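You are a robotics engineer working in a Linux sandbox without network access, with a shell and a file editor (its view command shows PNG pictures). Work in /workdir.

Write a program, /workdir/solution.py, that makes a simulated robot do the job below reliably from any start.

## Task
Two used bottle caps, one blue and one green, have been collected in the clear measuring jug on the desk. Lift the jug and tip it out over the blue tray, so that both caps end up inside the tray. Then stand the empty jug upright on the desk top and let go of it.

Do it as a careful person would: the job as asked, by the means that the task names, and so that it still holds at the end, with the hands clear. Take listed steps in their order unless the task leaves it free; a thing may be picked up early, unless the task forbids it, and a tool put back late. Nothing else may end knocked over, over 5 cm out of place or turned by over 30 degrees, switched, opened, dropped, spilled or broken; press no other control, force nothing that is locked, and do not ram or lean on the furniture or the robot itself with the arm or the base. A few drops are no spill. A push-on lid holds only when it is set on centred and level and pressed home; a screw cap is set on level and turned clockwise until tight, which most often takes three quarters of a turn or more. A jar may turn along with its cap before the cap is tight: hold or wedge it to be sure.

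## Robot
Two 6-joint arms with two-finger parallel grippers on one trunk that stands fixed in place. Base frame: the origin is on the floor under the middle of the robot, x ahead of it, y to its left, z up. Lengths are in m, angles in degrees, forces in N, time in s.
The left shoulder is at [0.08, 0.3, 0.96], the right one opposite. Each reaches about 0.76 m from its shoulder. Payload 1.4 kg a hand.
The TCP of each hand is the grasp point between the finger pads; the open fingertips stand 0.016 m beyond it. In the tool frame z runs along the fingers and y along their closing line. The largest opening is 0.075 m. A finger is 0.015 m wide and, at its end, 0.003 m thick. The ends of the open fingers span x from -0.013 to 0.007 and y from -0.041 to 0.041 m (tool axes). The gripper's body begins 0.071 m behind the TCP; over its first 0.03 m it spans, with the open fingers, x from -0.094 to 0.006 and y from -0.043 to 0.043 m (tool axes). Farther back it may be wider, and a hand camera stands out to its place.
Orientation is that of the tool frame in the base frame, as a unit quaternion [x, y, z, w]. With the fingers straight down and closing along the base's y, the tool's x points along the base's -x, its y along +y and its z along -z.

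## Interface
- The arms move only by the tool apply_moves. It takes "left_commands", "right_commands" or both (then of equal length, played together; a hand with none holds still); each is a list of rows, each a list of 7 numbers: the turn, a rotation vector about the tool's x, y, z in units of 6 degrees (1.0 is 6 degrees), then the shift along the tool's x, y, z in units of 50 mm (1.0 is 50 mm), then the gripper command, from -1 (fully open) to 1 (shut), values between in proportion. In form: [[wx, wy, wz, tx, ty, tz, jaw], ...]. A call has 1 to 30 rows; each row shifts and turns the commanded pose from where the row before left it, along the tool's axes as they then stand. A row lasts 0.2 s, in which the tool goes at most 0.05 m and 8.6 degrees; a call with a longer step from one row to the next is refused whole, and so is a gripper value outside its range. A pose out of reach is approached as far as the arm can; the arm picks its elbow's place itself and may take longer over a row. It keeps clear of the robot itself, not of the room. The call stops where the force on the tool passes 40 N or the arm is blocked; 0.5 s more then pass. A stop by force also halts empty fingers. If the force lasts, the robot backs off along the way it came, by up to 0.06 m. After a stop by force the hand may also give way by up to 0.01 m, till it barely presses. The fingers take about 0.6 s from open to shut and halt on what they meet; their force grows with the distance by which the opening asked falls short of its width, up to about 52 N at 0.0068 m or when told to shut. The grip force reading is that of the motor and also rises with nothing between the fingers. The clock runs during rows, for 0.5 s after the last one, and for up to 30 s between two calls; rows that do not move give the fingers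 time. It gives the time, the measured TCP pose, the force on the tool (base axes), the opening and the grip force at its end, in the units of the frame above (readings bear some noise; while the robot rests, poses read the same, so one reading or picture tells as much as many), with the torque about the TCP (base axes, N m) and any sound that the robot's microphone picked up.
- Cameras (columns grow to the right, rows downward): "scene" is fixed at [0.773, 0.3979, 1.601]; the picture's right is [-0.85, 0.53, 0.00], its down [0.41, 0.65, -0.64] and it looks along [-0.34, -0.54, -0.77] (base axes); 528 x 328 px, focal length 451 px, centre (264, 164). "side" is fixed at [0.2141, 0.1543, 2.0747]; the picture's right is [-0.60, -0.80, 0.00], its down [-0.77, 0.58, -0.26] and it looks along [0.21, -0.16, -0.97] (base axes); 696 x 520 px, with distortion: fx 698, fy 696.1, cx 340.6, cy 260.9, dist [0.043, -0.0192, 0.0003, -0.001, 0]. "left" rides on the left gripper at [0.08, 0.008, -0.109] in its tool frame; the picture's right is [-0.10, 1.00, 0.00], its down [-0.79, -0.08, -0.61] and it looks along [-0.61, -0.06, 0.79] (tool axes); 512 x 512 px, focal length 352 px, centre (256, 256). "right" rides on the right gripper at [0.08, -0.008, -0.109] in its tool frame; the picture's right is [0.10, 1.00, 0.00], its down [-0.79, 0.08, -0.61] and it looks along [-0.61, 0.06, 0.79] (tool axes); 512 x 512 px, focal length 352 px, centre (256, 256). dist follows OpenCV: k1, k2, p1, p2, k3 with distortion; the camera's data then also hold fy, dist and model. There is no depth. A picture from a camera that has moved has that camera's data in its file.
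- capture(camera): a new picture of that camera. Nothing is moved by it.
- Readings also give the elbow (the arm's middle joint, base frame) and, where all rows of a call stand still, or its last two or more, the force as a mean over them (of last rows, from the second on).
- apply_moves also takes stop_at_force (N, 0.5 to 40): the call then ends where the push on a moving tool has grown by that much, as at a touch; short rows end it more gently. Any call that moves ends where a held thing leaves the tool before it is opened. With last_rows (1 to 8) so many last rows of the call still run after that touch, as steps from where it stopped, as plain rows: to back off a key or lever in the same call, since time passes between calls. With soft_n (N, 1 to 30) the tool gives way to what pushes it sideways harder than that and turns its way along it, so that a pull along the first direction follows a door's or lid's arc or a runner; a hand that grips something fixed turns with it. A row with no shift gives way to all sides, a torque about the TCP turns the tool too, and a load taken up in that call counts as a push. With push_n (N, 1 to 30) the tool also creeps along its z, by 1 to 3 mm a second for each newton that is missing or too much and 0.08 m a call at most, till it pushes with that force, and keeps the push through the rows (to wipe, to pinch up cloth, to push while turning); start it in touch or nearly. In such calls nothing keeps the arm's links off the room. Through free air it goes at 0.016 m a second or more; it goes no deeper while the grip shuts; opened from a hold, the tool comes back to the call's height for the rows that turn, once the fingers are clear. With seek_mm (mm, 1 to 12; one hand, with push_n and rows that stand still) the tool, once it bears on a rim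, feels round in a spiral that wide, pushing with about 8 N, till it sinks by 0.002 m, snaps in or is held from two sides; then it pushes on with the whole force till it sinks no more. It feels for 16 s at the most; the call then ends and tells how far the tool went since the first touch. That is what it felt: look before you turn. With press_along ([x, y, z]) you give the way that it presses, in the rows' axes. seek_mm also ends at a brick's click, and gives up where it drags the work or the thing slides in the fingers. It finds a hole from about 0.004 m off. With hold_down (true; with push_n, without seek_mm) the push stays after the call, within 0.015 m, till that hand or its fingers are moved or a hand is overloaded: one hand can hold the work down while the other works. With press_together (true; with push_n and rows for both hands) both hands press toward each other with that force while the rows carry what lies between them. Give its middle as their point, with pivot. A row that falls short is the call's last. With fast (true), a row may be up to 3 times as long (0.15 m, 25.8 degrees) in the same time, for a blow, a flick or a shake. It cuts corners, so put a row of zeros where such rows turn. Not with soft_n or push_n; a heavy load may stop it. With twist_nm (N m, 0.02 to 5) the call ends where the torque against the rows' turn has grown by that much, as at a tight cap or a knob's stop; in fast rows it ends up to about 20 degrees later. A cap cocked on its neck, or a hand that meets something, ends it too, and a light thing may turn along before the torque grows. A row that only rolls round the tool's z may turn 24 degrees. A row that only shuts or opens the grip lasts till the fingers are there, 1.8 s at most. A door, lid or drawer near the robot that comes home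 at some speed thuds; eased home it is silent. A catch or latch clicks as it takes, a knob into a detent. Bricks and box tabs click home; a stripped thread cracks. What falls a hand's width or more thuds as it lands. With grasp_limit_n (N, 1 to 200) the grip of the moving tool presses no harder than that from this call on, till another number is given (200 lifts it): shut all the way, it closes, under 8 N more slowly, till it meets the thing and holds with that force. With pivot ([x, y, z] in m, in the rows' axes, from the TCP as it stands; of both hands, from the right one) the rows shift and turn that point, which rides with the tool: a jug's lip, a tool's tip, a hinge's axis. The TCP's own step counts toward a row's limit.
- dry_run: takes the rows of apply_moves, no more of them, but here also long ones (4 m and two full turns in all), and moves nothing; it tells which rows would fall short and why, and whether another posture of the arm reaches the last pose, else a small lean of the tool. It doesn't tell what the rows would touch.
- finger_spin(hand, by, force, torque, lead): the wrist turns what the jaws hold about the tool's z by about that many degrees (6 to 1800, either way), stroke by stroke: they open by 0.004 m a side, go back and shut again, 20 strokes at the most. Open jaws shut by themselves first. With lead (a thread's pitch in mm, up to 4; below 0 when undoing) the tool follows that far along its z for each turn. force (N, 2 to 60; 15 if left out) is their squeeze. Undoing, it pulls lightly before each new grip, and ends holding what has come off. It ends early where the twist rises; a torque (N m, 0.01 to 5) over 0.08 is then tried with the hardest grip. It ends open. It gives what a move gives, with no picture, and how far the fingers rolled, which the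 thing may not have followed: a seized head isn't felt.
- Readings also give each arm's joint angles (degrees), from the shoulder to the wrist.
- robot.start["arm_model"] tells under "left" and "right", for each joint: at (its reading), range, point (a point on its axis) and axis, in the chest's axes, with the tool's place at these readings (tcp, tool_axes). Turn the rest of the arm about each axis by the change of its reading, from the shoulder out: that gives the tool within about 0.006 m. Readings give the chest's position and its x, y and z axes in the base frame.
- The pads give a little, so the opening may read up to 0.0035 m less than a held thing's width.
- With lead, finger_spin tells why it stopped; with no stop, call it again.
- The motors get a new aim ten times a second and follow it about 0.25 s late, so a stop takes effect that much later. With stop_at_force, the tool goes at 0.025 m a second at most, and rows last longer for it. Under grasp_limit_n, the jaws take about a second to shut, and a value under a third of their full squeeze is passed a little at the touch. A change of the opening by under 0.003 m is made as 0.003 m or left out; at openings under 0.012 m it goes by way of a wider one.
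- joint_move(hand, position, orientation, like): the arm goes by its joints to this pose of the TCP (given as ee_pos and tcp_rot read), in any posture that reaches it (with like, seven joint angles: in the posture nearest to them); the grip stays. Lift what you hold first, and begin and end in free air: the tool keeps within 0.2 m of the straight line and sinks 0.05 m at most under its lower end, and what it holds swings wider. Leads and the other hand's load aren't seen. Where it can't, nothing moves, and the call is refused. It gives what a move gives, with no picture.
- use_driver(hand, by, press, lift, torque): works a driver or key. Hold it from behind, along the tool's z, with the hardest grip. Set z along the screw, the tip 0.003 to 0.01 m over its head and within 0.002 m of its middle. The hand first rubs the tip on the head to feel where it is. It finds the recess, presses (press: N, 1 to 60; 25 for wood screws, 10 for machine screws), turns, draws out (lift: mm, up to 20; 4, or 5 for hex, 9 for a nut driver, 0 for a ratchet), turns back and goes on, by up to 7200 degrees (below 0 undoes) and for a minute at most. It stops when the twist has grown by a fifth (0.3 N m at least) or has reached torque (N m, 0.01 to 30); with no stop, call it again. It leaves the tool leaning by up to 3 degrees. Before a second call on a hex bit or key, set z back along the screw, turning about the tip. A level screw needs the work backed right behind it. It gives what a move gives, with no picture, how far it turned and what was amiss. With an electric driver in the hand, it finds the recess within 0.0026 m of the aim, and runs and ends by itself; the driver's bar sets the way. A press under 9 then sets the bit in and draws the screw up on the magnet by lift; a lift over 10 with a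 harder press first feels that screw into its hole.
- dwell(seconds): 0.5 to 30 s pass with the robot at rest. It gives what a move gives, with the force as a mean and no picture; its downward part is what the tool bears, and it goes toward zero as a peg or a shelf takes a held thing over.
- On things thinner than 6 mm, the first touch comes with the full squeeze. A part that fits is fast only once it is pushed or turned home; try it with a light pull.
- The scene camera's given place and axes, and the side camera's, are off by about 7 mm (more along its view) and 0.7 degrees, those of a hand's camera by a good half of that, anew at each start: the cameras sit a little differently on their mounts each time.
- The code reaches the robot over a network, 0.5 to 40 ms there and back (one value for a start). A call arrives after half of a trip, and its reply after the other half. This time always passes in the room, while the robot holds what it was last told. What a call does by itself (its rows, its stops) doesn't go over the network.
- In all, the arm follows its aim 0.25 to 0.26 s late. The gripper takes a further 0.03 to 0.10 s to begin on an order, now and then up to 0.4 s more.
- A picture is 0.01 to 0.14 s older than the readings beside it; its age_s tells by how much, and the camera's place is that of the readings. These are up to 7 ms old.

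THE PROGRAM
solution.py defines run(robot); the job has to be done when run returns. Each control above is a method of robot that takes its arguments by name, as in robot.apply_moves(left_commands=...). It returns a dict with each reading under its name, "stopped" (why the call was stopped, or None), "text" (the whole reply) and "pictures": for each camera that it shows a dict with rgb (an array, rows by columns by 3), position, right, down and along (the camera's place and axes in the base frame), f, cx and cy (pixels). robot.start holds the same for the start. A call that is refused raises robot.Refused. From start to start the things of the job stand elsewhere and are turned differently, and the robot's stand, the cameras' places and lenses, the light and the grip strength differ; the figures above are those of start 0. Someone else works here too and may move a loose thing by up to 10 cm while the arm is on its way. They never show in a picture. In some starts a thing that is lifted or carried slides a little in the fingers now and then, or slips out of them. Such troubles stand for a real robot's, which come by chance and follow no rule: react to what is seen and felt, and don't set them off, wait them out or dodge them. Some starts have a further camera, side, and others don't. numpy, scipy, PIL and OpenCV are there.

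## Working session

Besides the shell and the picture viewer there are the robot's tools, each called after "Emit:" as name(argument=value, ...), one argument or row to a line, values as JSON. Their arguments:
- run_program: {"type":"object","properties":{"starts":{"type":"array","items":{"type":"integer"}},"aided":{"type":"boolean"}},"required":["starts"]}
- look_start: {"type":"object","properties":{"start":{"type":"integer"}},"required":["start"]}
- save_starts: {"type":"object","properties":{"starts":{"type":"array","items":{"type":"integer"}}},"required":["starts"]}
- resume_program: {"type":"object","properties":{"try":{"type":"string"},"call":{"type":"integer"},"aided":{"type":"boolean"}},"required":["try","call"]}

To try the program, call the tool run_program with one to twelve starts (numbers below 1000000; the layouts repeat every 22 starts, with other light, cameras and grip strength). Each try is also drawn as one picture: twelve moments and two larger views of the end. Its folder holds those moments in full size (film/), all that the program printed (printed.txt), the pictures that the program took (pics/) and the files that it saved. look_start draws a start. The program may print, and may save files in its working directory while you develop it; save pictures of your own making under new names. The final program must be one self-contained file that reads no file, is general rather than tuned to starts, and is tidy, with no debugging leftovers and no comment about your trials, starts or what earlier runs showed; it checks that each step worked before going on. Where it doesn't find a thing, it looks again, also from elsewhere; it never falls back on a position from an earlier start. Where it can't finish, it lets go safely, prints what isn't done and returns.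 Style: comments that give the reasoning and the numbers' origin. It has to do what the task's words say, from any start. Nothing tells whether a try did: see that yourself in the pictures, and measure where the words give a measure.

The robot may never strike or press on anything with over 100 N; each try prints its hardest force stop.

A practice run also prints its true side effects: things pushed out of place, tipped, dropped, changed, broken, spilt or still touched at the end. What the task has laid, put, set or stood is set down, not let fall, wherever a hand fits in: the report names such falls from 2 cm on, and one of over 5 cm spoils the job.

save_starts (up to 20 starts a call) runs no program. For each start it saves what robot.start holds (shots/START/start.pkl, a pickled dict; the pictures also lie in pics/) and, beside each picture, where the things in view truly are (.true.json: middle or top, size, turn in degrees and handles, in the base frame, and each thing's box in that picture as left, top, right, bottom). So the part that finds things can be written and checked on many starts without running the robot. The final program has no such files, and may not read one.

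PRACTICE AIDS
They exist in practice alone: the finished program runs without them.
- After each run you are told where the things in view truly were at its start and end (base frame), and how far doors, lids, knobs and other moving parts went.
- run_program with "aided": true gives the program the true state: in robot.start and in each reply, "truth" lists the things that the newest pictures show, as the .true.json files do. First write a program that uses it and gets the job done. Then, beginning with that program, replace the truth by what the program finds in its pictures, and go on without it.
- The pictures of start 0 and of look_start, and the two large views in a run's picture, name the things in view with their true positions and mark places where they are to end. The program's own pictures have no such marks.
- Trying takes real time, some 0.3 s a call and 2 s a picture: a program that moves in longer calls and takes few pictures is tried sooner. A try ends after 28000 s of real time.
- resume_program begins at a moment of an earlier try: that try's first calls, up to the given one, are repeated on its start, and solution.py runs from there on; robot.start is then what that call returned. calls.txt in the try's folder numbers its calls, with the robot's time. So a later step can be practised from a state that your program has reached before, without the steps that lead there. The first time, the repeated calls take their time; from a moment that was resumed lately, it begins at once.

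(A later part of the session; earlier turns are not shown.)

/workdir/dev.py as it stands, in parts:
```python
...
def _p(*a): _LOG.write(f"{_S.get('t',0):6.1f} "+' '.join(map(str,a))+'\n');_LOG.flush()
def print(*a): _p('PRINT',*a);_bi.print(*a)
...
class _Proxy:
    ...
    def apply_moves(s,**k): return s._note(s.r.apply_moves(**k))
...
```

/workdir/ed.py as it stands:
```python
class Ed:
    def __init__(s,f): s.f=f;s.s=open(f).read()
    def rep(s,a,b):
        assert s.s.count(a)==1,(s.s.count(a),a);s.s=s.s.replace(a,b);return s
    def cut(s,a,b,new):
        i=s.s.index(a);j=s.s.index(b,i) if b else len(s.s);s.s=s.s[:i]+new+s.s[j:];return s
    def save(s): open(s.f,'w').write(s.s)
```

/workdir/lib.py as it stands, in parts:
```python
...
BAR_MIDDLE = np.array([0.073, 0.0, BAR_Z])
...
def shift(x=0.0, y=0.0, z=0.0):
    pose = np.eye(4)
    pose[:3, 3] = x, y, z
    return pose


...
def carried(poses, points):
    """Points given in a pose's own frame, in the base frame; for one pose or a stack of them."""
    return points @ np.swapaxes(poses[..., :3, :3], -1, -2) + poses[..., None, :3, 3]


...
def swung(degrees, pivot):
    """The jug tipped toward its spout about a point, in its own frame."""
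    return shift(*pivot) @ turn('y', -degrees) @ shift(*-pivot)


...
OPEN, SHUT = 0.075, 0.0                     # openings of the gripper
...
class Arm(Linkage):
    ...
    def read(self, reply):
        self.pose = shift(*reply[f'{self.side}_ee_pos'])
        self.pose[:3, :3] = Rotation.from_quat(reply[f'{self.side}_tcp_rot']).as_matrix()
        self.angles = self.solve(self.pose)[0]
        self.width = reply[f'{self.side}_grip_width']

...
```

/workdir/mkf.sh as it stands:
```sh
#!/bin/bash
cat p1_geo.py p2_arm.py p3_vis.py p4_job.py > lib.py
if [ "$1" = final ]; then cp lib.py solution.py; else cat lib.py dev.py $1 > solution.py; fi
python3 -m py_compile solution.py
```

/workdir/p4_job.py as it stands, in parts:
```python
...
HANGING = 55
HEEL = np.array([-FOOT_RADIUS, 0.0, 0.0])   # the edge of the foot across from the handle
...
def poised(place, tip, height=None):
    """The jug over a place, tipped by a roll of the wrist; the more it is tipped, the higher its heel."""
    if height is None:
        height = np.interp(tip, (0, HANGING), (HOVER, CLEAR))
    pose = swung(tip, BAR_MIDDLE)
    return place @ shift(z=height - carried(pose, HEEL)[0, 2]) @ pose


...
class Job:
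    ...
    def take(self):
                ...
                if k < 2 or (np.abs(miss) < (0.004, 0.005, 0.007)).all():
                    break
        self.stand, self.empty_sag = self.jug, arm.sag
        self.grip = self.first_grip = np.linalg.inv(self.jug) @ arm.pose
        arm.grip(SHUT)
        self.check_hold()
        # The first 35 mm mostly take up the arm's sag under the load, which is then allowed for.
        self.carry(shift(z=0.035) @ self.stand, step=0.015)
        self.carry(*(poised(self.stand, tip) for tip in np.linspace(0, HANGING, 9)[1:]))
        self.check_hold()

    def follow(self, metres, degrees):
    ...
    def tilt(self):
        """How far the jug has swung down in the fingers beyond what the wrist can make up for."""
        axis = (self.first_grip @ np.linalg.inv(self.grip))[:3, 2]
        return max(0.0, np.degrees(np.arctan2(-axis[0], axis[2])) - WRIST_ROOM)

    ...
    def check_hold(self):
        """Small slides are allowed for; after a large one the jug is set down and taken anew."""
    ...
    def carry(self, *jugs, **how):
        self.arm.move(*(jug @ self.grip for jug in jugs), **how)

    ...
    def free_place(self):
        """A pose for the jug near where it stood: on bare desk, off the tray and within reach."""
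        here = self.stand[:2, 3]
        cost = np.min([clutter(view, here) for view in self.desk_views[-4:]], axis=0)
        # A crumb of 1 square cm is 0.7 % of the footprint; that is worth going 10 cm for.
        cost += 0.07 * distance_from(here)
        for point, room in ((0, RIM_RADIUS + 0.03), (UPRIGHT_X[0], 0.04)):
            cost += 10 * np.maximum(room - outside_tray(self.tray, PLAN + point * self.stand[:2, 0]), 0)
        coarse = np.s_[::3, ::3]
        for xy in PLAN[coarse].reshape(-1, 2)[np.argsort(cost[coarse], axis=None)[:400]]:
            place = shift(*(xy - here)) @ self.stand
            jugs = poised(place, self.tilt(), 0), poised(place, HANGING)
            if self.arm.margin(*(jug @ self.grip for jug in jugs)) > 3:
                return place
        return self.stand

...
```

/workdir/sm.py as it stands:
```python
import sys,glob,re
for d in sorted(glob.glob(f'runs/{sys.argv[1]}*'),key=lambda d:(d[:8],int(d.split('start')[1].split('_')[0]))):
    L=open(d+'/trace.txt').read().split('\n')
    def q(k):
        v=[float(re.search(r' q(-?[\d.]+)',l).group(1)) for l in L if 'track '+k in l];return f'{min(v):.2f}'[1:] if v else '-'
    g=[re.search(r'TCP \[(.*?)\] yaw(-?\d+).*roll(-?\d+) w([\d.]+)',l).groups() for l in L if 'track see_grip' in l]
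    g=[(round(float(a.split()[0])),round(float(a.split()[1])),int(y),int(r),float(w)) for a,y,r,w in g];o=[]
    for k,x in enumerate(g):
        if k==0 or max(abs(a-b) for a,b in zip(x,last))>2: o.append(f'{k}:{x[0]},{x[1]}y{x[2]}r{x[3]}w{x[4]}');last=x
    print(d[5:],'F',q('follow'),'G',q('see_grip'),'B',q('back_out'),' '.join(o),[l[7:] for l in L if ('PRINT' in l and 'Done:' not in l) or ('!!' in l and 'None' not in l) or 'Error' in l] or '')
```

```bash
cd /workdir; python3 sm.py 031 | cut -c1-220; for r in 014 017 026 027 030 031; do python3 sm.py $r 2>/dev/null; done | awk '{split($1,a,"start"); n=a[2]%22; print n, $1, NF-7}' | sort -n | awk '{if($1!=p){printf "\n%s:",$1;p=$1}; split($2,a,"start"); printf " %s(%s)",a[2],$3}'
```

```text
031_start89 F .61 G .75 B .75 0:74,-4y81r99w12.0 1:75,-4y78r97w11.1 2:74,-5y74r94w10.5 3:72,-6y72r91w9.9 
031_start90 F .56 G .60 B .70 0:73,-3y82r100w12.2 1:82,-5y76r122w14.0 3:81,-9y74r122w12.7 4:74,-4y82r100w12.4 6:74,-5y78r98w11.5 7:73,-6y72r94w10.4 ['PRINT Setback: the jug no longer sits square in the fingers.']
031_start91 F .59 G .63 B .63 0:74,-3y82r100w12.2 
031_start92 F .70 G .74 B .72 0:74,-5y80r100w11.8 
031_start93 F .61 G .65 B .63 0:74,-3y81r99w12.0 4:74,-3y78r98w11.5 
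031_start94 F .63 G .60 B .74 0:74,-3y82r100w12.4 3:73,-4y72r94w10.5 4:70,-6y74r90w9.6 
031_start95 F .59 G .66 B .56 0:74,-2y83r100w12.4 3:75,-2y79r97w11.6 
031_start96 F .50 G .56 B .43 0:75,-2y75r99w12.6 
031_start97 F .58 G .68 B .69 0:73,-3y82r99w11.7 3:73,-4y76r95w10.7 
031_start98 F .63 G .64 B .63 0:74,-4y81r100w12.3 
031_start99 F .67 G .74 B .71 0:73,-2y84r100w12.5 
031_start100 F .68 G .68 B .56 0:73,-4y81r100w12.3 3:73,-4y77r97w11.5 4:73,-4y74r96w10.9 
 44(1) 66(3) 88(1) 44(10)
1: 45(1) 67(65) 45(1) 89(4)
2: 46(78) 68(1) 46(16) 90(17)
3: 47(2) 69(1) 47(5) 91(1)
4: 48(1) 70(5) 70(3) 92(1)
5: 49(1) 71(5) 71(4) 93(2)
6: 50(2) 72(5) 94(3)
7: 51(1) 73(1) 95(2)
8: 52(2) 74(1) 52(20) 96(1)
9: 53(1) 75(17) 75(15) 53(1) 97(2)
10: 54(2) 76(1) 54(4) 98(1)
11: 55(2) 77(1) 55(1) 99(1)
12: 56(1) 78(3) 100(3)
13: 57(1) 79(1)
14: 58(2) 80(1)
15: 59(2) 81(1)
16: 60(2) 82(1)
17: 61(1) 83(3)
18: 62(1) 84(2)
19: 63(2) 85(4)
20: 64(2) 86(4)
21: 65(1) 87(2)
```

```bash
cd /workdir && grep -E "move|PRINT|!!|see_grip|LOOSEN" runs/028_start46/trace.txt | cut -c1-190 | sed -n 9,40p; echo; grep -E "move|PRINT|!!|see_grip|LOOSEN" runs/031_start90/trace.txt | cut -c1-190 | sed -n 9,26p
```

```text
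  26.7    track see_grip<check_hold<take q0.71 [703.6  53.  755.4] h-85 l5.4 TCP [ 74.1  -3.5 134.1] yaw78 pit-3 roll97 w11.1
  32.0 #20 move carry<take<work r [717.3 -17.3 925. ] err [ -1.2  -1.1 -20.5] [ 2.1  0.1 -2.7] sag [ 0.  -0.7 -1.1 -1.  -0.2  0.4] m15 w11.1 F50.1
  34.8 #21 move carry<take<work r [ 722.2  -10.  1007.4] err [ 0.4 -0.6 -3.1] [ 0.7  0.3 -0. ] sag [-0.  -0.8 -1.  -1.4  0.   0. ] m13 w11.1 F50.2
  34.8    track see_grip<check_hold<take q0.73 [716.7 -85.4 871.4] h-87 l58.8 TCP [ 74.8  -3.8 133. ] yaw78 pit-4 roll97 w11.1
  38.2 #23 move carry<pour<work r [ 571.  -146.7 1011.8] err [1.6 0.5 3.7] [-0.1 -0.1 -0.1] sag [-0.1 -0.7 -0.4 -2.1  0.1  0.1] m19 w10.5 F49.6
  38.2    track see_grip<check_hold<pour q0.69 [ 603.2 -199.1  875.5] h-42 l52.6 TCP [ 74.4  -4.4 133.4] yaw75 pit-4 roll94 w10.5
  49.9 #28 move carry<pour<work r [ 570.2 -146.6 1011.7] err [-0.7 -0.3  0.4] [-0.1  0.2 -0.3] sag [-0.  -0.5 -0.6 -2.2 -0.   0.4] m13 w10.5 F49.9
  52.2 #29 move carry<set_down<let_go r [ 760.3  -76.3 1007.3] err [ 0.4 -0.1 -5.9] [0.4 0.4 0.2] sag [-0.  -0.7 -0.5 -2.3  0.1 -0.1] m11 w10.5 F49.8
  52.2    track see_grip<set_down<let_go q0.73 [ 756.3 -150.8  868.3] h-87 l58.5 TCP [ 74.4  -4.1 133.2] yaw75 pit-4 roll94 w10.5
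  55.7    !! [] stopped in row 5 (right hand): the held thing left the tool; the commanded pose is now the measured one
  55.7 #31 move carry<set_down<let_go r [756.3 -82.2 904. ] err [ 1.2  2.9 61.2] [-14.7   3.2 -46.8] sag [0. 0. 0. 0. 0. 0.] m11 w0.0 F28.6
  55.7 PRINT Setback: a move stopped in row 5 (right hand): the held thing left the tool.
  57.1 #32 move let_go<work<run r [699.8 -71.7 950.5] err [ 1.8  0.3 -0.2] [0.2 0.  0. ] sag [-0.  -0.2  0.2 -0.1  0.1 -0.1] m18 w0.0 F28.2
  61.0 #35 move travel<look_at<survey r [ 615.2 -173.7  981. ] err [-1.4 -0.9 -1.6] [ 0.1 -0.1  0.3] sag [-0.  -0.1 -0.5  0.3  0.1 -0.2] m22 w74.8 F0.0
  75.2 #37 move travel<look_at<places_for_jug r [ 402.2 -109.9 1058.8] err [-0.7 -0.7  5.7] [-0.8  0.   0.1] sag [ 0.1  0.3 -0.4  0.3  0.1 -0.3] m25 w74.8 F0.0
  77.5 #39 move travel<look_at<places_for_jug r [ 323.7 -300.  1058.8] err [-1.6  0.5  3. ] [-0.7  0.1 -0.4] sag [ 0.1  0.7 -0.3  0.2  0.  -0.1] m30 w74.8 F0.0
  82.2 #41 move travel<look_at<places_for_jug r [ 406.9  124.7 1058.8] err [ 0.2  1.2 -8.6] [ 0.9  0.1 -0. ] sag [ 0.1  0.3 -0.5  0.4 -0.1 -0. ] m22 w74.8 F0.1
  82.2 PRINT Setback: the jug is not to be seen standing on the desk.
  86.2 #45 move travel<look_at<survey r [ 615.2 -173.7  981. ] err [ 0.1 -1.2 -2.5] [ 0.2 -0.1  0.1] sag [ 0.1  0.2 -0.6  0.4 -0.  -0.1] m22 w74.8 F0.0
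 100.6 #47 move travel<look_at<places_for_jug r [ 402.2 -109.9 1058.8] err [-0.4  0.5  7.1] [-0.5 -0.1  0.2] sag [ 0.   0.4  0.3 -0.   0.1 -0.3] m25 w74.8 F0.0
 102.8 #49 move travel<look_at<places_for_jug r [ 323.7 -300.  1058.8] err [-1.6  1.1 -1.6] [-0.1  0.1 -0.2] sag [-0.1  0.7 -0.   0.2  0.1 -0.2] m30 w74.8 F0.1
 106.6 #51 move travel<look_at<places_for_jug r [ 406.9  124.7 1058.8] err [-0.3 -0.7 -9.9] [ 1.3 -0.4  0.1] sag [-0.1  0.3 -0.4  0.   0.4 -0.3] m22 w74.8 F0.0
 106.6 PRINT Setback: the jug is not to be seen standing on the desk.
 111.2 #53 move travel<park<run r [ 289.6 -460.5 1040. ] err [ 0.6 -0.1 -4. ] [-0.3  1.2 -0.4] sag [-0.1 -0.2 -0.2 -0.3  0.3 -0.1] m35 w74.8 F0.0
 111.2 PRINT Not done: the jug is not to be seen standing on the desk.

  24.0 #18 move take<work<run r [720.2 -21.1 890.4] err [0.3 1.2 1.5] [-0.2  0.2  0.2] sag [-0.  -0.5  0.2  0.   0.2  0.2] m16 w41.0 F0.0
  26.5    track see_grip<check_hold<take q0.75 [715.8  45.3 752.4] h-88 l4.1 TCP [ 72.8  -3.  134.6] yaw82 pit-1 roll100 w12.2
  28.9 #22 move carry<take<work r [720.1 -18.7 925.4] err [ -1.2  -0.2 -23.7] [ 3.  -0.1 -2.9] sag [-0.  -1.4  0.2 -2.2 -0.   0.5] m16 w12.2 F50.1
  31.3 #23 move carry<take<work r [ 724.9  -13.4 1006.6] err [-0.8 -1.4 -1.5] [ 0.5 -0.2  0.4] sag [-0.  -1.4 -0.3 -2.   0.4  0. ] m13 w14.0 F50.3
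  31.3    track see_grip<check_hold<take q0.71 [ 712.1 -130.3  901.5] h-48 l80.1 TCP [ 82.5  -5.3 131.8] yaw76 pit2 roll122 w14.0
  31.3 PRINT Setback: the jug no longer sits square in the fingers.
  36.4 #25 move carry<set_down<let_go r [ 697.  -139.8 1013.5] err [-0.2  0.4 -0.4] [-0.1  0.1 -0.4] sag [-0.  -1.4 -0.4 -1.9  0.4  0.4] m29 w13.9 F50.2
  36.4    track see_grip<set_down<let_go q0.60 [ 696.2 -209.   874. ] h-87 l58.2 TCP [ 81.5  -5.4 132.4] yaw76 pit3 roll122 w13.9
  39.8 #27 move carry<set_down<let_go r [ 693.4 -144.7  927.7] err [-1.6  3.7  2.5] [ 0.2  0.2 -0.6] sag [-0.2 -0.7 -0.7 -2.4  0.4  0.9] m5 w12.7 F49.6
  39.8    track see_grip<set_down<let_go q0.61 [691.  -85.7 784.6] h-89 l11.2 TCP [ 80.9  -9.  132.8] yaw74 pit2 roll122 w12.7
  45.0 #29 move carry<land<set_down r [ 688.8 -145.2  904.7] err [ 0.9  1.7 -1.5] [ 0.3  0.4 -0.3] sag [-0.2 -0.7 -0.7 -2.4  0.4  0.9] m6 w12.7 F49.9
  46.0 #30 move carry<land<set_down r [ 688.8 -145.2  896.7] err [1.3 1.6 4.1] [0.2 0.2 0.2] sag [-0.  -0.5  0.2  0.   0.2  0.2] m6 w12.7 F50.0
  49.7 #32 move rock_upright<set_down<let_go r [ 694.5 -156.7  892.8] err [-0.8  0.3 -1.1] [0.3 0.2 0. ] sag [-0.  -0.5  0.2  0.   0.2  0.2] m21 w21.7 F0.1
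  53.7 #35 move back_out<let_go<work r [ 663.7 -159.3  890.5] err [-0.6 -0.8  1.9] [0.  0.3 0.1] sag [ 0.2 -0.3  0.  -0.  -0.3  0.1] m17 w40.7 F0.1
  55.9 #36 move back_out<let_go<work r [ 571.2 -130.9  960.9] err [-0.3 -0.4  3.5] [-0.3 -0.3  0.2] sag [ 0.1 -0.   0.  -0.2  0.1  0. ] m20 w40.7 F0.0
  58.0 #39 move travel<look_at<survey r [ 578.1 -103.6  981. ] err [ 0.1  0.5 -3.7] [0.6 0.  0. ] sag [ 0.1 -0.3  0.1 -0.3  0.1  0. ] m22 w74.6 F0.1
  61.7 #41 move take<work<run r [ 569.3 -136.2  959.5] err [0.8 1.1 4.2] [-0.4 -0.1 -0.3] sag [-0.1 -0.1  0.5 -0.7  0.2  0.1] m23 w74.6 F0.0
  64.5 #43 move take<work<run r [ 633.8 -160.4  901. ] err [-1.6 -1.2 -4.1] [ 0.  -0.   0.3] sag [-0.  -0.4  0.1 -0.2  0.1  0. ] m22 w40.7 F0.0
```

View /workdir/runs/031_start90/film.png

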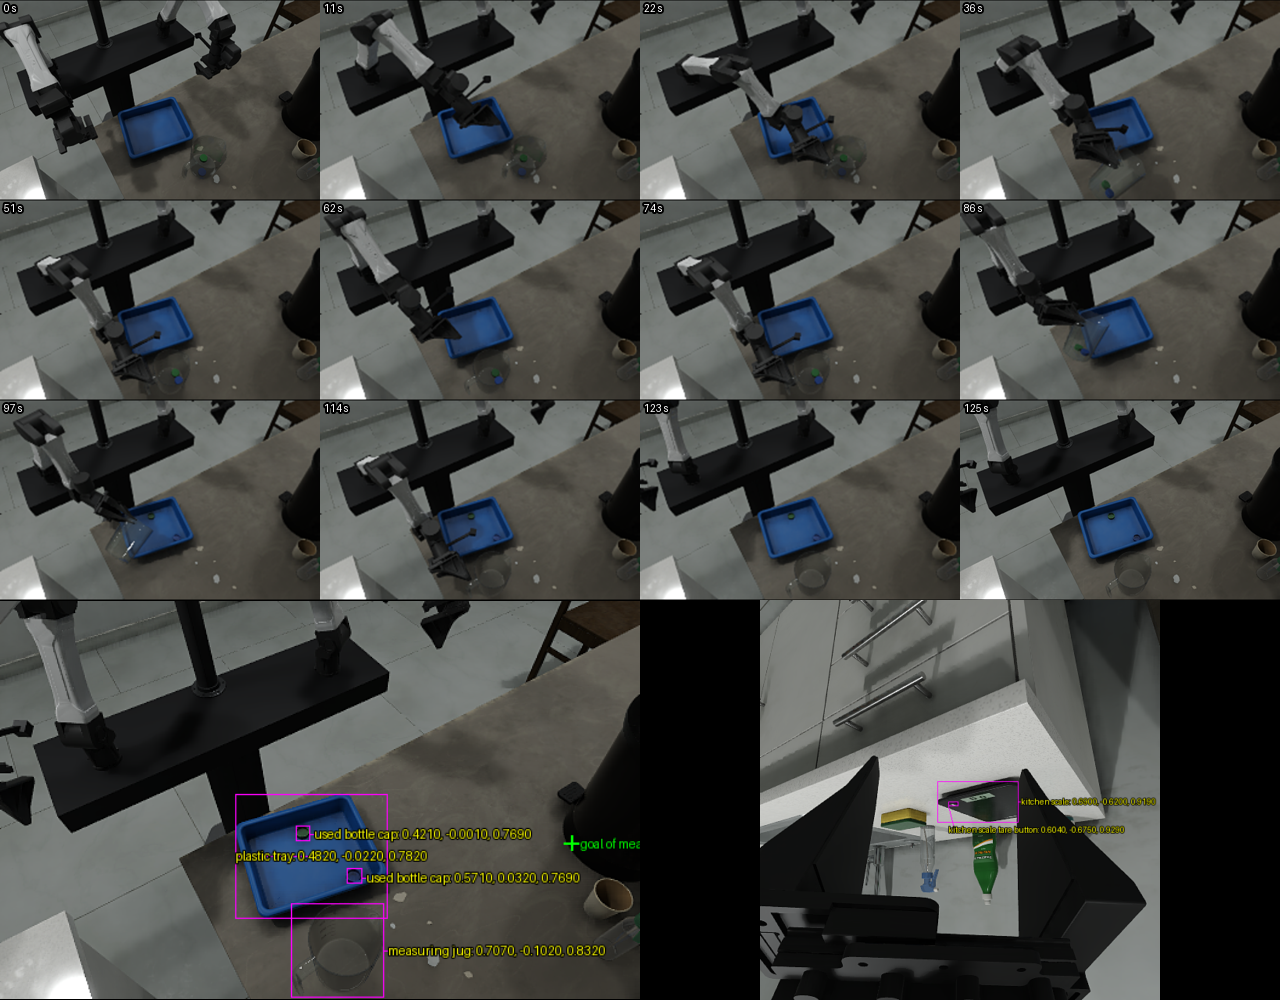

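Emit:
run_program(
  starts=[112,134,156,178,200,222,244,266],
)

```text
start 112: the program ran to its end; ended at 72 s after 46 calls; force stops 0; side effects: none; picture: runs/032_start112/film.png
truly, at the start (base frame, m): measuring jug middle [0.721, 0.036, 0.833], turned -90.0 degrees; plastic tray middle [0.482, -0.022, 0.782], turned 77.0 degrees; used bottle cap middle [0.74, 0.03, 0.77], turned -90.0 degrees; used bottle cap middle [0.7, 0.07, 0.771], turned -90.0 degrees; grey desk top [0.78, 0.5, 0.76], turned -90.0 degrees; plaster flake middle [0.659, 0.088, 0.761], turned -90.0 degrees
truly, at the end (base frame, m): measuring jug middle [0.761, -0.023, 0.832], turned -89.0 degrees; plastic tray middle [0.482, -0.022, 0.782], turned 77.0 degrees; used bottle cap middle [0.447, 0.072, 0.769], turned -108.0 degrees; used bottle cap middle [0.572, 0.028, 0.769], turned 152.0 degrees; grey desk top [0.78, 0.5, 0.76], turned -90.0 degrees; kitchen scale tare button middle [0.604, -0.675, 0.929], slid to -0.0 (shut 0.0, open 0.002); kitchen scale middle [0.69, -0.62, 0.919], turned -90.0 degrees
truly, parts that move: hand soap bottle pump slides from 0 (shut) to 13 (open) mm: -0 at the start, -0 to -0 on the way, -0 at the end; kitchen scale tare button slides from 0 (shut) to 2 (open) mm: -0 at the start, -0 to -0 on the way, -0 at the end
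Done: both caps are in the tray and the empty jug stands on the desk.

start 134: the program ran to its end; ended at 75 s after 47 calls; force stops 0; side effects: none; picture: runs/032_start134/film.png
truly, at the start (base frame, m): measuring jug middle [0.721, 0.036, 0.833], turned -90.0 degrees; plastic tray middle [0.482, -0.022, 0.782], turned 77.0 degrees; used bottle cap middle [0.74, 0.03, 0.77], turned -90.0 degrees; used bottle cap middle [0.7, 0.07, 0.771], turned -90.0 degrees; grey desk top [0.78, 0.5, 0.76], turned -90.0 degrees; plaster flake middle [0.659, 0.088, 0.761], turned -90.0 degrees; kitchen scale middle [0.69, -0.62, 0.919], turned -90.0 degrees
truly, at the end (base frame, m): measuring jug middle [0.762, -0.033, 0.832], turned -94.0 degrees; plastic tray middle [0.482, -0.022, 0.782], turned 77.0 degrees; used bottle cap middle [0.468, 0.069, 0.769], turned -148.0 degrees; used bottle cap middle [0.43, 0.033, 0.769], turned -31.0 degrees; grey desk top [0.78, 0.5, 0.76], turned -90.0 degrees; kitchen scale tare button middle [0.604, -0.675, 0.929], slid to -0.0 (shut 0.0, open 0.002); kitchen scale middle [0.69, -0.62, 0.919], turned -90.0 degrees
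truly, parts that move: hand soap bottle pump slides from 0 (shut) to 13 (open) mm: -0 at the start, -0 to -0 on the way, -0 at the end; kitchen scale tare button slides from 0 (shut) to 2 (open) mm: -0 at the start, -0 to -0 on the way, -0 at the end
Done: both caps are in the tray and the empty jug stands on the desk.

start 156: the program ran to its end; ended at 75 s after 45 calls; force stops 0; side effects: none; picture: runs/032_start156/film.png
truly, at the start (base frame, m): measuring jug middle [0.721, 0.036, 0.833], turned -90.0 degrees; plastic tray middle [0.482, -0.022, 0.782], turned 77.0 degrees; used bottle cap middle [0.74, 0.03, 0.77], turned -90.0 degrees; used bottle cap middle [0.7, 0.07, 0.771], turned -90.0 degrees; grey desk top [0.78, 0.5, 0.76], turned -90.0 degrees; plaster flake middle [0.659, 0.088, 0.761], turned -90.0 degrees
truly, at the end (base frame, m): measuring jug middle [0.764, -0.035, 0.832], turned -89.0 degrees; plastic tray middle [0.482, -0.022, 0.782], turned 77.0 degrees; used bottle cap middle [0.499, 0.029, 0.769], turned -78.0 degrees; used bottle cap middle [0.41, -0.018, 0.769], turned 105.0 degrees; grey desk top [0.78, 0.5, 0.76], turned -90.0 degrees; kitchen scale tare button middle [0.604, -0.675, 0.929], slid to -0.0 (shut 0.0, open 0.002); kitchen scale middle [0.69, -0.62, 0.919], turned -90.0 degrees
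truly, parts that move: hand soap bottle pump slides from 0 (shut) to 13 (open) mm: -0 at the start, -0 to -0 on the way, -0 at the end; kitchen scale tare button slides from 0 (shut) to 2 (open) mm: -0 at the start, -0 to -0 on the way, -0 at the end
Done: both caps are in the tray and the empty jug stands on the desk.

start 178: the program ran to its end; ended at 69 s after 45 calls; force stops 0; side effects: none; picture: runs/032_start178/film.png
truly, at the start (base frame, m): measuring jug middle [0.721, 0.036, 0.833], turned -90.0 degrees; plastic tray middle [0.482, -0.022, 0.782], turned 77.0 degrees; used bottle cap middle [0.74, 0.03, 0.77], turned -90.0 degrees; used bottle cap middle [0.7, 0.07, 0.771], turned -90.0 degrees; grey desk top [0.78, 0.5, 0.76], turned -90.0 degrees; plaster flake middle [0.659, 0.088, 0.761], turned -90.0 degrees; plaster flake middle [0.698, 0.038, 0.76], turned -13.0 degrees; kitchen scale middle [0.69, -0.62, 0.919], turned -90.0 degrees
truly, at the end (base frame, m): measuring jug middle [0.749, -0.038, 0.832], turned -88.0 degrees; plastic tray middle [0.482, -0.022, 0.782], turned 77.0 degrees; used bottle cap middle [0.417, 0.048, 0.769], turned -84.0 degrees; used bottle cap middle [0.41, 0.024, 0.778], turned 171.0 degrees; grey desk top [0.78, 0.5, 0.76], turned -90.0 degrees; kitchen scale tare button middle [0.604, -0.675, 0.929], slid to -0.0 (shut 0.0, open 0.002); kitchen scale middle [0.69, -0.62, 0.919], turned -90.0 degrees
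truly, parts that move: hand soap bottle pump slides from 0 (shut) to 13 (open) mm: -0 at the start, -0 to -0 on the way, -0 at the end; kitchen scale tare button slides from 0 (shut) to 2 (open) mm: -0 at the start, -0 to -0 on the way, -0 at the end
Done: both caps are in the tray and the empty jug stands on the desk.

start 200: the program ran to its end; ended at 76 s after 47 calls; force stops 0; side effects: none; picture: runs/032_start200/film.png
truly, at the start (base frame, m): measuring jug middle [0.721, 0.036, 0.833], turned -90.0 degrees; plastic tray middle [0.482, -0.022, 0.782], turned 77.0 degrees; used bottle cap middle [0.74, 0.03, 0.77], turned -90.0 degrees; used bottle cap middle [0.7, 0.07, 0.771], turned -90.0 degrees; plaster flake middle [0.659, 0.088, 0.761], turned -90.0 degrees; plaster flake middle [0.698, 0.038, 0.76], turned -13.0 degrees; kitchen scale middle [0.69, -0.62, 0.919], turned -90.0 degrees
truly, at the end (base frame, m): measuring jug middle [0.763, -0.023, 0.832], turned -90.0 degrees; plastic tray middle [0.482, -0.022, 0.782], turned 77.0 degrees; used bottle cap middle [0.457, 0.057, 0.769], turned 129.0 degrees; used bottle cap middle [0.424, 0.057, 0.769], turned -131.0 degrees; kitchen scale tare button middle [0.604, -0.675, 0.929], slid to -0.0 (shut 0.0, open 0.002); kitchen scale middle [0.69, -0.62, 0.919], turned -90.0 degrees
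truly, parts that move: hand soap bottle pump slides from 0 (shut) to 13 (open) mm: -0 at the start, -0 to -0 on the way, -0 at the end; kitchen scale tare button slides from 0 (shut) to 2 (open) mm: -0 at the start, -0 to -0 on the way, -0 at the end
Done: both caps are in the tray and the empty jug stands on the desk.

start 222: the program ran to its end; ended at 229 s after 142 calls; force stops 0; side effects: none; picture: runs/032_start222/film.png
truly, at the start (base frame, m): measuring jug middle [0.721, 0.036, 0.833], turned -90.0 degrees; plastic tray middle [0.482, -0.022, 0.782], turned 77.0 degrees; used bottle cap middle [0.74, 0.03, 0.77], turned -90.0 degrees; used bottle cap middle [0.7, 0.07, 0.771], turned -90.0 degrees; grey desk top [0.78, 0.5, 0.76], turned -90.0 degrees; plaster flake middle [0.659, 0.088, 0.761], turned -90.0 degrees; plaster flake middle [0.698, 0.038, 0.76], turned -13.0 degrees
truly, at the end (base frame, m): measuring jug middle [0.727, -0.191, 0.832], turned -81.0 degrees; plastic tray middle [0.482, -0.022, 0.782], turned 77.0 degrees; used bottle cap middle [0.527, 0.064, 0.769], turned -42.0 degrees; used bottle cap middle [0.413, 0.057, 0.779], turned 84.0 degrees; grey desk top [0.78, 0.5, 0.76], turned -90.0 degrees; kitchen scale tare button middle [0.604, -0.675, 0.929], slid to -0.0 (shut 0.0, open 0.002); kitchen scale middle [0.69, -0.62, 0.919], turned -90.0 degrees
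truly, parts that move: hand soap bottle pump slides from 0 (shut) to 13 (open) mm: -0 at the start, -0 to -0 on the way, -0 at the end; kitchen scale tare button slides from 0 (shut) to 2 (open) mm: -0 at the start, -0 to -0 on the way, -0 at the end
Setback: the jug no longer sits square in the fingers.
Setback: the jug no longer sits square in the fingers.
Setback: the jug no longer sits square in the fingers.
Done: both caps are in the tray and the empty jug stands on the desk.

start 244: the program ran to its end; ended at 66 s after 43 calls; force stops 0; side effects: none; picture: runs/032_start244/film.png
truly, at the start (base frame, m): measuring jug middle [0.721, 0.036, 0.833], turned -90.0 degrees; plastic tray middle [0.482, -0.022, 0.782], turned 77.0 degrees; used bottle cap middle [0.74, 0.03, 0.77], turned -90.0 degrees; used bottle cap middle [0.7, 0.07, 0.771], turned -90.0 degrees; plaster flake middle [0.659, 0.088, 0.761], turned -90.0 degrees; kitchen scale middle [0.69, -0.62, 0.919], turned -90.0 degrees
truly, at the end (base frame, m): measuring jug middle [0.76, -0.033, 0.832], turned -89.0 degrees; plastic tray middle [0.482, -0.022, 0.782], turned 77.0 degrees; used bottle cap middle [0.42, 0.05, 0.769], turned 177.0 degrees; used bottle cap middle [0.433, 0.083, 0.769], turned -179.0 degrees; kitchen scale tare button middle [0.604, -0.675, 0.929], slid to -0.0 (shut 0.0, open 0.002); kitchen scale middle [0.69, -0.62, 0.919], turned -90.0 degrees
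truly, parts that move: hand soap bottle pump slides from 0 (shut) to 13 (open) mm: -0 at the start, -0 to -0 on the way, -0 at the end; green spray bottle trigger turns from 0 (shut) to 20 (open) degrees: -0 at the start, -0 to -0 on the way, -0 at the end; kitchen scale tare button slides from 0 (shut) to 2 (open) mm: -0 at the start, -0 to -0 on the way, -0 at the end
Done: both caps are in the tray and the empty jug stands on the desk.

start 266: the program ran to its end; ended at 78 s after 48 calls; force stops 0; side effects: none; picture: runs/032_start266/film.png
truly, at the start (base frame, m): measuring jug middle [0.721, 0.036, 0.833], turned -90.0 degrees; plastic tray middle [0.482, -0.022, 0.782], turned 77.0 degrees; used bottle cap middle [0.74, 0.03, 0.77], turned -90.0 degrees; used bottle cap middle [0.7, 0.07, 0.771], turned -90.0 degrees; plaster flake middle [0.659, 0.088, 0.761], turned -90.0 degrees; plaster flake middle [0.732, 0.103, 0.761], turned 64.0 degrees; kitchen scale middle [0.69, -0.62, 0.919], turned -90.0 degrees
truly, at the end (base frame, m): measuring jug middle [0.751, -0.033, 0.832], turned -89.0 degrees; plastic tray middle [0.482, -0.022, 0.782], turned 77.0 degrees; used bottle cap middle [0.458, 0.075, 0.769], turned 43.0 degrees; used bottle cap middle [0.498, 0.074, 0.769], turned -109.0 degrees; kitchen scale tare button middle [0.604, -0.675, 0.929], slid to -0.0 (shut 0.0, open 0.002); kitchen scale middle [0.69, -0.62, 0.919], turned -90.0 degrees
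truly, parts that move: hand soap bottle pump slides from 0 (shut) to 13 (open) mm: -0 at the start, -0 to -0 on the way, -0 at the end; kitchen scale tare button slides from 0 (shut) to 2 (open) mm: -0 at the start, -0 to -0 on the way, -0 at the end
Done: both caps are in the tray and the empty jug stands on the desk.
```

```bash
cd /workdir; python3 sm.py 032 | cut -c1-420; grep -E "move carry|move rock|PRINT|!!|see_grip" runs/032_start222/trace.txt | cut -c1-175 | sed -E 's/ sag \[[^]]*\]//; s/<work//; s/<let_go//' | sed -n 1,60p
```

```text
032_start112 F .69 G .73 B .72 0:73,-3y82r99w12.2 3:74,-3y79r97w11.5 
032_start134 F .63 G .63 B .46 0:74,-3y83r99w12.1 4:73,-7y76r98w11.7 
032_start156 F .54 G .64 B .59 0:73,-4y78r96w11.0 1:78,-6y71r101w11.5 2:77,-8y69r96w10.7 4:72,-7y66r91w9.7 
032_start178 F .64 G .69 B .69 0:74,-4y81r100w12.3 
032_start200 F .69 G .73 B .59 0:73,-2y83r100w12.5 1:73,-3y78r96w11.4 2:73,-3y75r95w10.9 3:70,-6y74r90w9.7 
032_start222 F .57 G .61 B .58 0:73,-4y81r100w12.2 1:86,-11y74r135w12.0 2:80,-16y75r135w12.0 3:85,-11y74r135w12.0 4:74,-4y82r100w12.0 5:86,-8y78r133w13.7 6:81,-12y79r133w13.7 7:85,-7y78r133w13.7 8:73,-4y81r100w12.2 9:87,-7y79r138w13.9 10:82,-12y82r140w13.7 11:81,-17y76r140w11.8 12:73,-3y82r99w12.0 16:71,-10y75r98w11.5 ['PRINT Setback: the jug no longer sits square in the fingers.', 'PRINT Setback: the jug no longer s
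032_start244 F .55 G .67 B .68 0:74,-4y80r100w12.3 
032_start266 F .61 G .62 B .53 0:73,-3y81r98w11.8 1:73,-3y78r96w11.2 3:71,-5y72r91w10.0 
  25.0    track see_grip<check_hold<take q0.71 [718.3  44.1 751.8] h-89 l3.9 TCP [ 73.1  -4.  134.6] yaw81 pit-0 roll100 w12.2
  29.7 #20 move carry<take r [720.1 -17.8 924.9] err [ -2.9  -1.2 -26.6] [ 3.3 -0.1 -2.9] m16 w12.2 F49.8
  32.0 #21 move carry<take r [ 723.8  -11.2 1006.3] err [ 0.5 -1.2 -1.9] [ 0.6 -0.1  0.5] m13 w12.0 F49.7
  32.0    track see_grip<check_hold<take q0.78 [ 722.  -146.2  923.6] h15 l92.7 TCP [ 86.4 -11.1 129.8] yaw74 pit7 roll135 w12.0
  32.0 PRINT Setback: the jug no longer sits square in the fingers.
  37.1 #23 move carry<set_down r [ 716.2 -123.2 1015.3] err [ 1.3  0.  -0.1] [-0.1 -0.  -0.9] m28 w12.0 F49.7
  37.1    track see_grip<set_down q0.64 [ 734.7 -200.2  878.6] h-88 l60.2 TCP [ 80.1 -15.8 135. ] yaw75 pit10 roll135 w12.0
  42.4 #25 move carry<set_down r [ 710.  -120.8  964.4] err [-1.1  2.6 -3.6] [ 0.6  0.2 -0.8] m3 w12.0 F50.6
  42.4    track see_grip<set_down q0.72 [706.2 -93.2 805.5] h-89 l24.3 TCP [ 85.3 -10.9 131.7] yaw74 pit6 roll135 w12.0
  47.6 #27 move carry<land<set_down r [ 713.6 -129.3  926.6] err [ 0.2 -0.   1.8] [0.  0.1 0. ] m5 w12.0 F50.1
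  48.8 #28 move carry<land<set_down r [ 713.6 -129.3  918.6] err [0.5 0.4 3.7] [-0.3 -0.   0.5] m5 w12.0 F49.9
  49.9 #29 move carry<land<set_down r [ 713.6 -129.3  910.6] err [ 1.2 -0.7 10.4] [-1.1  0.4  1.2] m5 w12.0 F49.7
  54.6 #31 move rock_upright<set_down r [ 719.8 -176.1  893.3] err [-0.   0.8 -1.9] [ 0.2  0.1 -0. ] m21 w22.1 F0.1
  80.1    track see_grip<check_hold<take q0.76 [ 728.9 -108.   749.3] h-87 l3.9 TCP [ 73.9  -4.1 134.5] yaw82 pit-0 roll100 w12.0
  85.5 #54 move carry<take r [ 726.6 -166.6  922.4] err [ -3.1  -0.9 -24.7] [ 3.6 -0.4 -1.9] m22 w12.0 F50.2
  87.6 #55 move carry<take r [ 727.6 -158.7 1004.5] err [ 0.7 -1.9 -6.2] [0.6 0.6 0.4] m29 w13.7 F50.4
  87.6    track see_grip<check_hold<take q0.67 [ 736.6 -293.9  917.2] h24 l92.2 TCP [ 85.9  -7.6 130.3] yaw78 pit6 roll133 w13.7
  87.6 PRINT Setback: the jug no longer sits square in the fingers.
  92.2 #57 move carry<set_down r [ 718.3 -183.4 1012.7] err [-1.   2.5  0.3] [ 0.1  0.  -0.6] m33 w13.7 F49.7
  92.2    track see_grip<set_down q0.65 [ 737.3 -256.2  876.9] h-87 l60.4 TCP [ 80.6 -11.6 134.1] yaw79 pit9 roll133 w13.7
  97.1 #59 move carry<set_down r [ 713.6 -183.4  958.3] err [ 1.  -1.8 -0.4] [ 0.2 -0.3 -0.9] m5 w13.7 F50.1
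  97.1    track see_grip<set_down q0.69 [ 709.  -158.6  803.4] h-86 l23.5 TCP [ 85.4  -6.9 131.5] yaw78 pit6 roll133 w13.7
 102.1 #61 move carry<land<set_down r [ 718.2 -191.2  921.7] err [-0.3  0.9  1.1] [ 0.1  0.2 -0.1] m6 w13.7 F49.9
 103.2 #62 move carry<land<set_down r [ 718.2 -191.2  913.7] err [ 1.  -0.7  6.2] [-0.6  0.2  0.6] m6 w13.4 F50.4
 107.5 #64 move rock_upright<set_down r [ 726.2 -237.5  892.9] err [-0.6  3.4 -2.6] [0.5 0.1 0.2] m22 w21.6 F0.1
 132.2    track see_grip<check_hold<take q0.71 [ 724.1 -166.6  749.3] h-83 l4.1 TCP [ 73.4  -4.  134.5] yaw81 pit-1 roll100 w12.2
 136.5 #85 move carry<take r [ 729.1 -227.1  922.6] err [ -1.8  -1.1 -25. ] [ 3.9 -0.8 -1. ] m22 w12.2 F50.0
 138.8 #86 move carry<take r [ 729.8 -219.8 1004.3] err [-0.8 -0.5 -2.4] [0.5 0.5 0.6] m31 w13.9 F50.2
 138.8    track see_grip<check_hold<take q0.69 [ 745.5 -358.   930.6] h60 l96.8 TCP [ 87.   -7.  129.2] yaw79 pit7 roll138 w13.9
 138.8 PRINT Setback: the jug no longer sits square in the fingers.
 143.9 #88 move carry<set_down r [ 721.7 -230.9 1013.2] err [ 0.8  1.1 -1.4] [-0.   0.2 -0.7] m34 w13.7 F50.3
 143.9    track see_grip<set_down q0.62 [ 751.8 -306.8  876.9] h-90 l62.1 TCP [ 82.5 -12.4 134.2] yaw82 pit11 roll140 w13.7
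 149.4 #90 move carry<set_down r [ 715.9 -229.9  974.9] err [-0.8 -0.7  1.5] [ 0.   0.1 -0.4] m6 w11.8 F49.7
 149.4    track see_grip<set_down q0.61 [ 717.7 -224.8  817.9] h-78 l29.5 TCP [ 81.3 -17.3 135.1] yaw76 pit9 roll140 w11.8
 154.7 #92 move carry<land<set_down r [ 710.6 -231.7  932. ] err [ 0.3  0.  -2. ] [ 0.4 -0.1 -0.2] m6 w11.8 F50.2
 155.7 #93 move carry<land<set_down r [ 710.6 -231.7  924. ] err [ 0.3 -0.4  3.8] [-0.4  0.1  0.4] m6 w11.8 F50.0
 160.3 #95 move rock_upright<set_down r [ 730.4 -299.   892.2] err [ 0.9  2.2 -1.8] [0.4 0.  0.2] m22 w21.8 F0.1
 184.5    track see_grip<check_hold<take q0.74 [ 723.7 -224.9  749.8] h-76 l3.6 TCP [ 73.1  -3.2 134.5] yaw82 pit-1 roll99 w12.0
 186.9 #116 move carry<take r [ 739.  -285.6  923. ] err [ -1.9   0.6 -21.6] [ 3.2 -0.2 -0.4] m23 w12.0 F50.4
 189.4 #117 move carry<take r [ 738.7 -278.3 1004.5] err [-0.6  0.5 -6.4] [0.8 0.9 0.6] m27 w12.0 F50.3
 189.4    track see_grip<check_hold<take q0.76 [ 753.2 -350.1  865.1] h-76 l57.7 TCP [ 72.8  -3.7 133.5] yaw83 pit-1 roll99 w12.0
 193.2 #119 move carry<pour r [ 531.4 -153.4 1010.4] err [0.  0.9 4.3] [-0.5 -0.   0.2] m16 w11.8 F49.6
 193.2    track see_grip<check_hold<pour q0.69 [ 554.1 -213.2  876.9] h-67 l53.9 TCP [ 73.1  -3.4 133.6] yaw81 pit-2 roll98 w11.8
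 201.3    !! ['heard: thud'] None
 202.0 #124 move carry<pour r [ 531.6 -153.4 1010.7] err [ 0.1 -2.7  2.9] [-0.  -0.4  0.1] m11 w11.8 F50.3
 204.4 #125 move carry<set_down r [ 740.1 -236.4 1003.9] err [-0.6  0.7 -2.5] [0.4 0.5 0.2] m27 w11.8 F49.8
 204.4    track see_grip<set_down q0.74 [ 754.5 -309.1  869.1] h-76 l58.3 TCP [ 73.1  -3.6 133.3] yaw80 pit-2 roll97 w11.8
 207.8 #127 move carry<set_down r [ 740.1 -242.1  901.7] err [ 0.3 -0.8 -2.4] [ 0.  -0.4 -1.1] m24 w11.5 F49.7
 207.8    track see_grip<set_down q0.64 [ 730.3 -184.7  759.4] h-73 l5.5 TCP [ 71.4 -10.5 133.6] yaw75 pit-2 roll98 w11.5
 212.7 #129 move carry<land<set_down r [ 733.  -242.8  887. ] err [-0.7  0.2  2.5] [-0.6 -0.2  0.4] m23 w11.5 F49.9
 213.8 #130 move carry<land<set_down r [ 733.  -242.8  879. ] err [ 0.6 -2.1  8.6] [-1.   0.   0.1] m23 w11.5 F50.3
 229.0 PRINT Done: both caps are in the tray and the empty jug stands on the desk.
```

```bash
cd /workdir && for d in runs/02[67]_* runs/03[012]_*; do s=${d##*start}; l=$((s%22)); grep -m1 "move carry<take" $d/trace.txt | python3 -c "
import sys,re
l=sys.stdin.read();e=re.search(r'err \[(.*?)\]',l).group(1).split();print($l,'%s:%s/F%s'%($s,round(float(e[2])),round(float(re.search(r' F([\d.]+)',l).group(1)))))"; done | sort -n -s -k1,1 | awk '{if(NR==1||$1!=p){printf "\n%s:",$1;p=$1}; printf " %s",$2}'; echo; cat runs/032_start222/calls.txt | sed -n 17,24p | cut -c1-200
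```

```text
0: 88:-25/F51 44:-26/F52
1: 45:-26/F52 89:-20/F52
2: 68:-26/F50 46:-26/F50 90:-24/F50 112:-26/F50 134:-27/F50 156:-19/F0 178:-26/F50 200:-27/F50 222:-27/F50 244:-27/F50 266:-26/F50
3: 69:-26/F52 47:-27/F52 91:-26/F52
4: 70:-24/F51 70:-25/F51 92:-22/F51
5: 71:-25/F59 71:-27/F60 93:-26/F59
6: 72:-26/F51 94:-26/F52
7: 73:-26/F54 95:-25/F54
8: 74:-11/F56 52:-12/F56 96:-12/F56
9: 75:-25/F59 75:-26/F59 53:-23/F59 97:-25/F59
10: 76:-23/F50 54:-26/F51 98:-24/F50
11: 77:-26/F50 55:-27/F50 99:-26/F50
12: 78:-27/F58 100:-24/F58
13: 79:-24/F57
14: 80:-23/F51
15: 81:-26/F58
16: 82:-25/F50
17: 83:-25/F57
18: 84:-25/F57
19: 85:-28/F56
20: 86:-25/F60
21: 87:-24/F59
17 22.5 s capture
18 25.0 s apply_moves
19 25.0 s capture
20 29.7 s apply_moves
21 32.0 s apply_moves
22 32.0 s capture
23 37.1 s apply_moves
24 37.1 s capture
```

```bash
cd /workdir && python3 - <<'E'
from ed import Ed
e=Ed('p4_job.py')
e.rep('''        self.carry(*(poised(self.stand, tip) for tip in np.linspace(0, HANGING, 9)[1:]))
        self.check_hold()
''','''        # Tipped in two halves: the whole roll on top of a swing in the fingers would spill the caps.
        for tips in np.split(np.linspace(0, HANGING, 9)[1:], 2):
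            self.carry(*(poised(self.stand, tip) for tip in tips))
            self.check_hold()
''')
e.rep('''        coarse = np.s_[::3, ::3]
''','''        # A jug that has to land on its heel would come to stand this far toward its handle.
        drift = (carried(swung(self.tilt(), BAR_MIDDLE), HEEL) - HEEL)[0, 0]
        coarse = np.s_[::3, ::3]
''')
e.rep('''            place = shift(*(xy - here)) @ self.stand
''','''            place = shift(*(xy - here)) @ self.stand @ shift(-drift)
''')
e.save()
E
cat > x1.py <<'E'

# ---- practice only: loosen the grip once, to test the reaction
import os as _os
_case=int(_os.getcwd().split('start')[1].split('_')[0])%8
def _loosen(s,w=.021,n=5):
    a=s.arm;_S['done']=1
    for lim,k in((w,n),(0,4)):
        a.read(s.robot.apply_moves(**{a.side+'_commands':[[0,0,0,0,0,0,1-2*lim/OPEN]]*k}))
    _p('LOOSEN',w,a.width,_S['F'])
_ca=Job.carry
def _carry(s,*j,**k):
    w=_sys._getframe(1).f_code.co_name
    who,n=[('take',1),('take',2),('take',4),('set_down',1),('set_down',3),('set_down',5),('set_down',6),('set_down',7)][_case]
    if len(j) in(4,8) and 'done' not in _S and w==who:
        _ca(s,*j[:n],**k);_loosen(s);j=j[n:]
    if j: _ca(s,*j,**k)
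Job.carry=_carry
E
./mkf.sh x1.py
```

```text
(no output)
```

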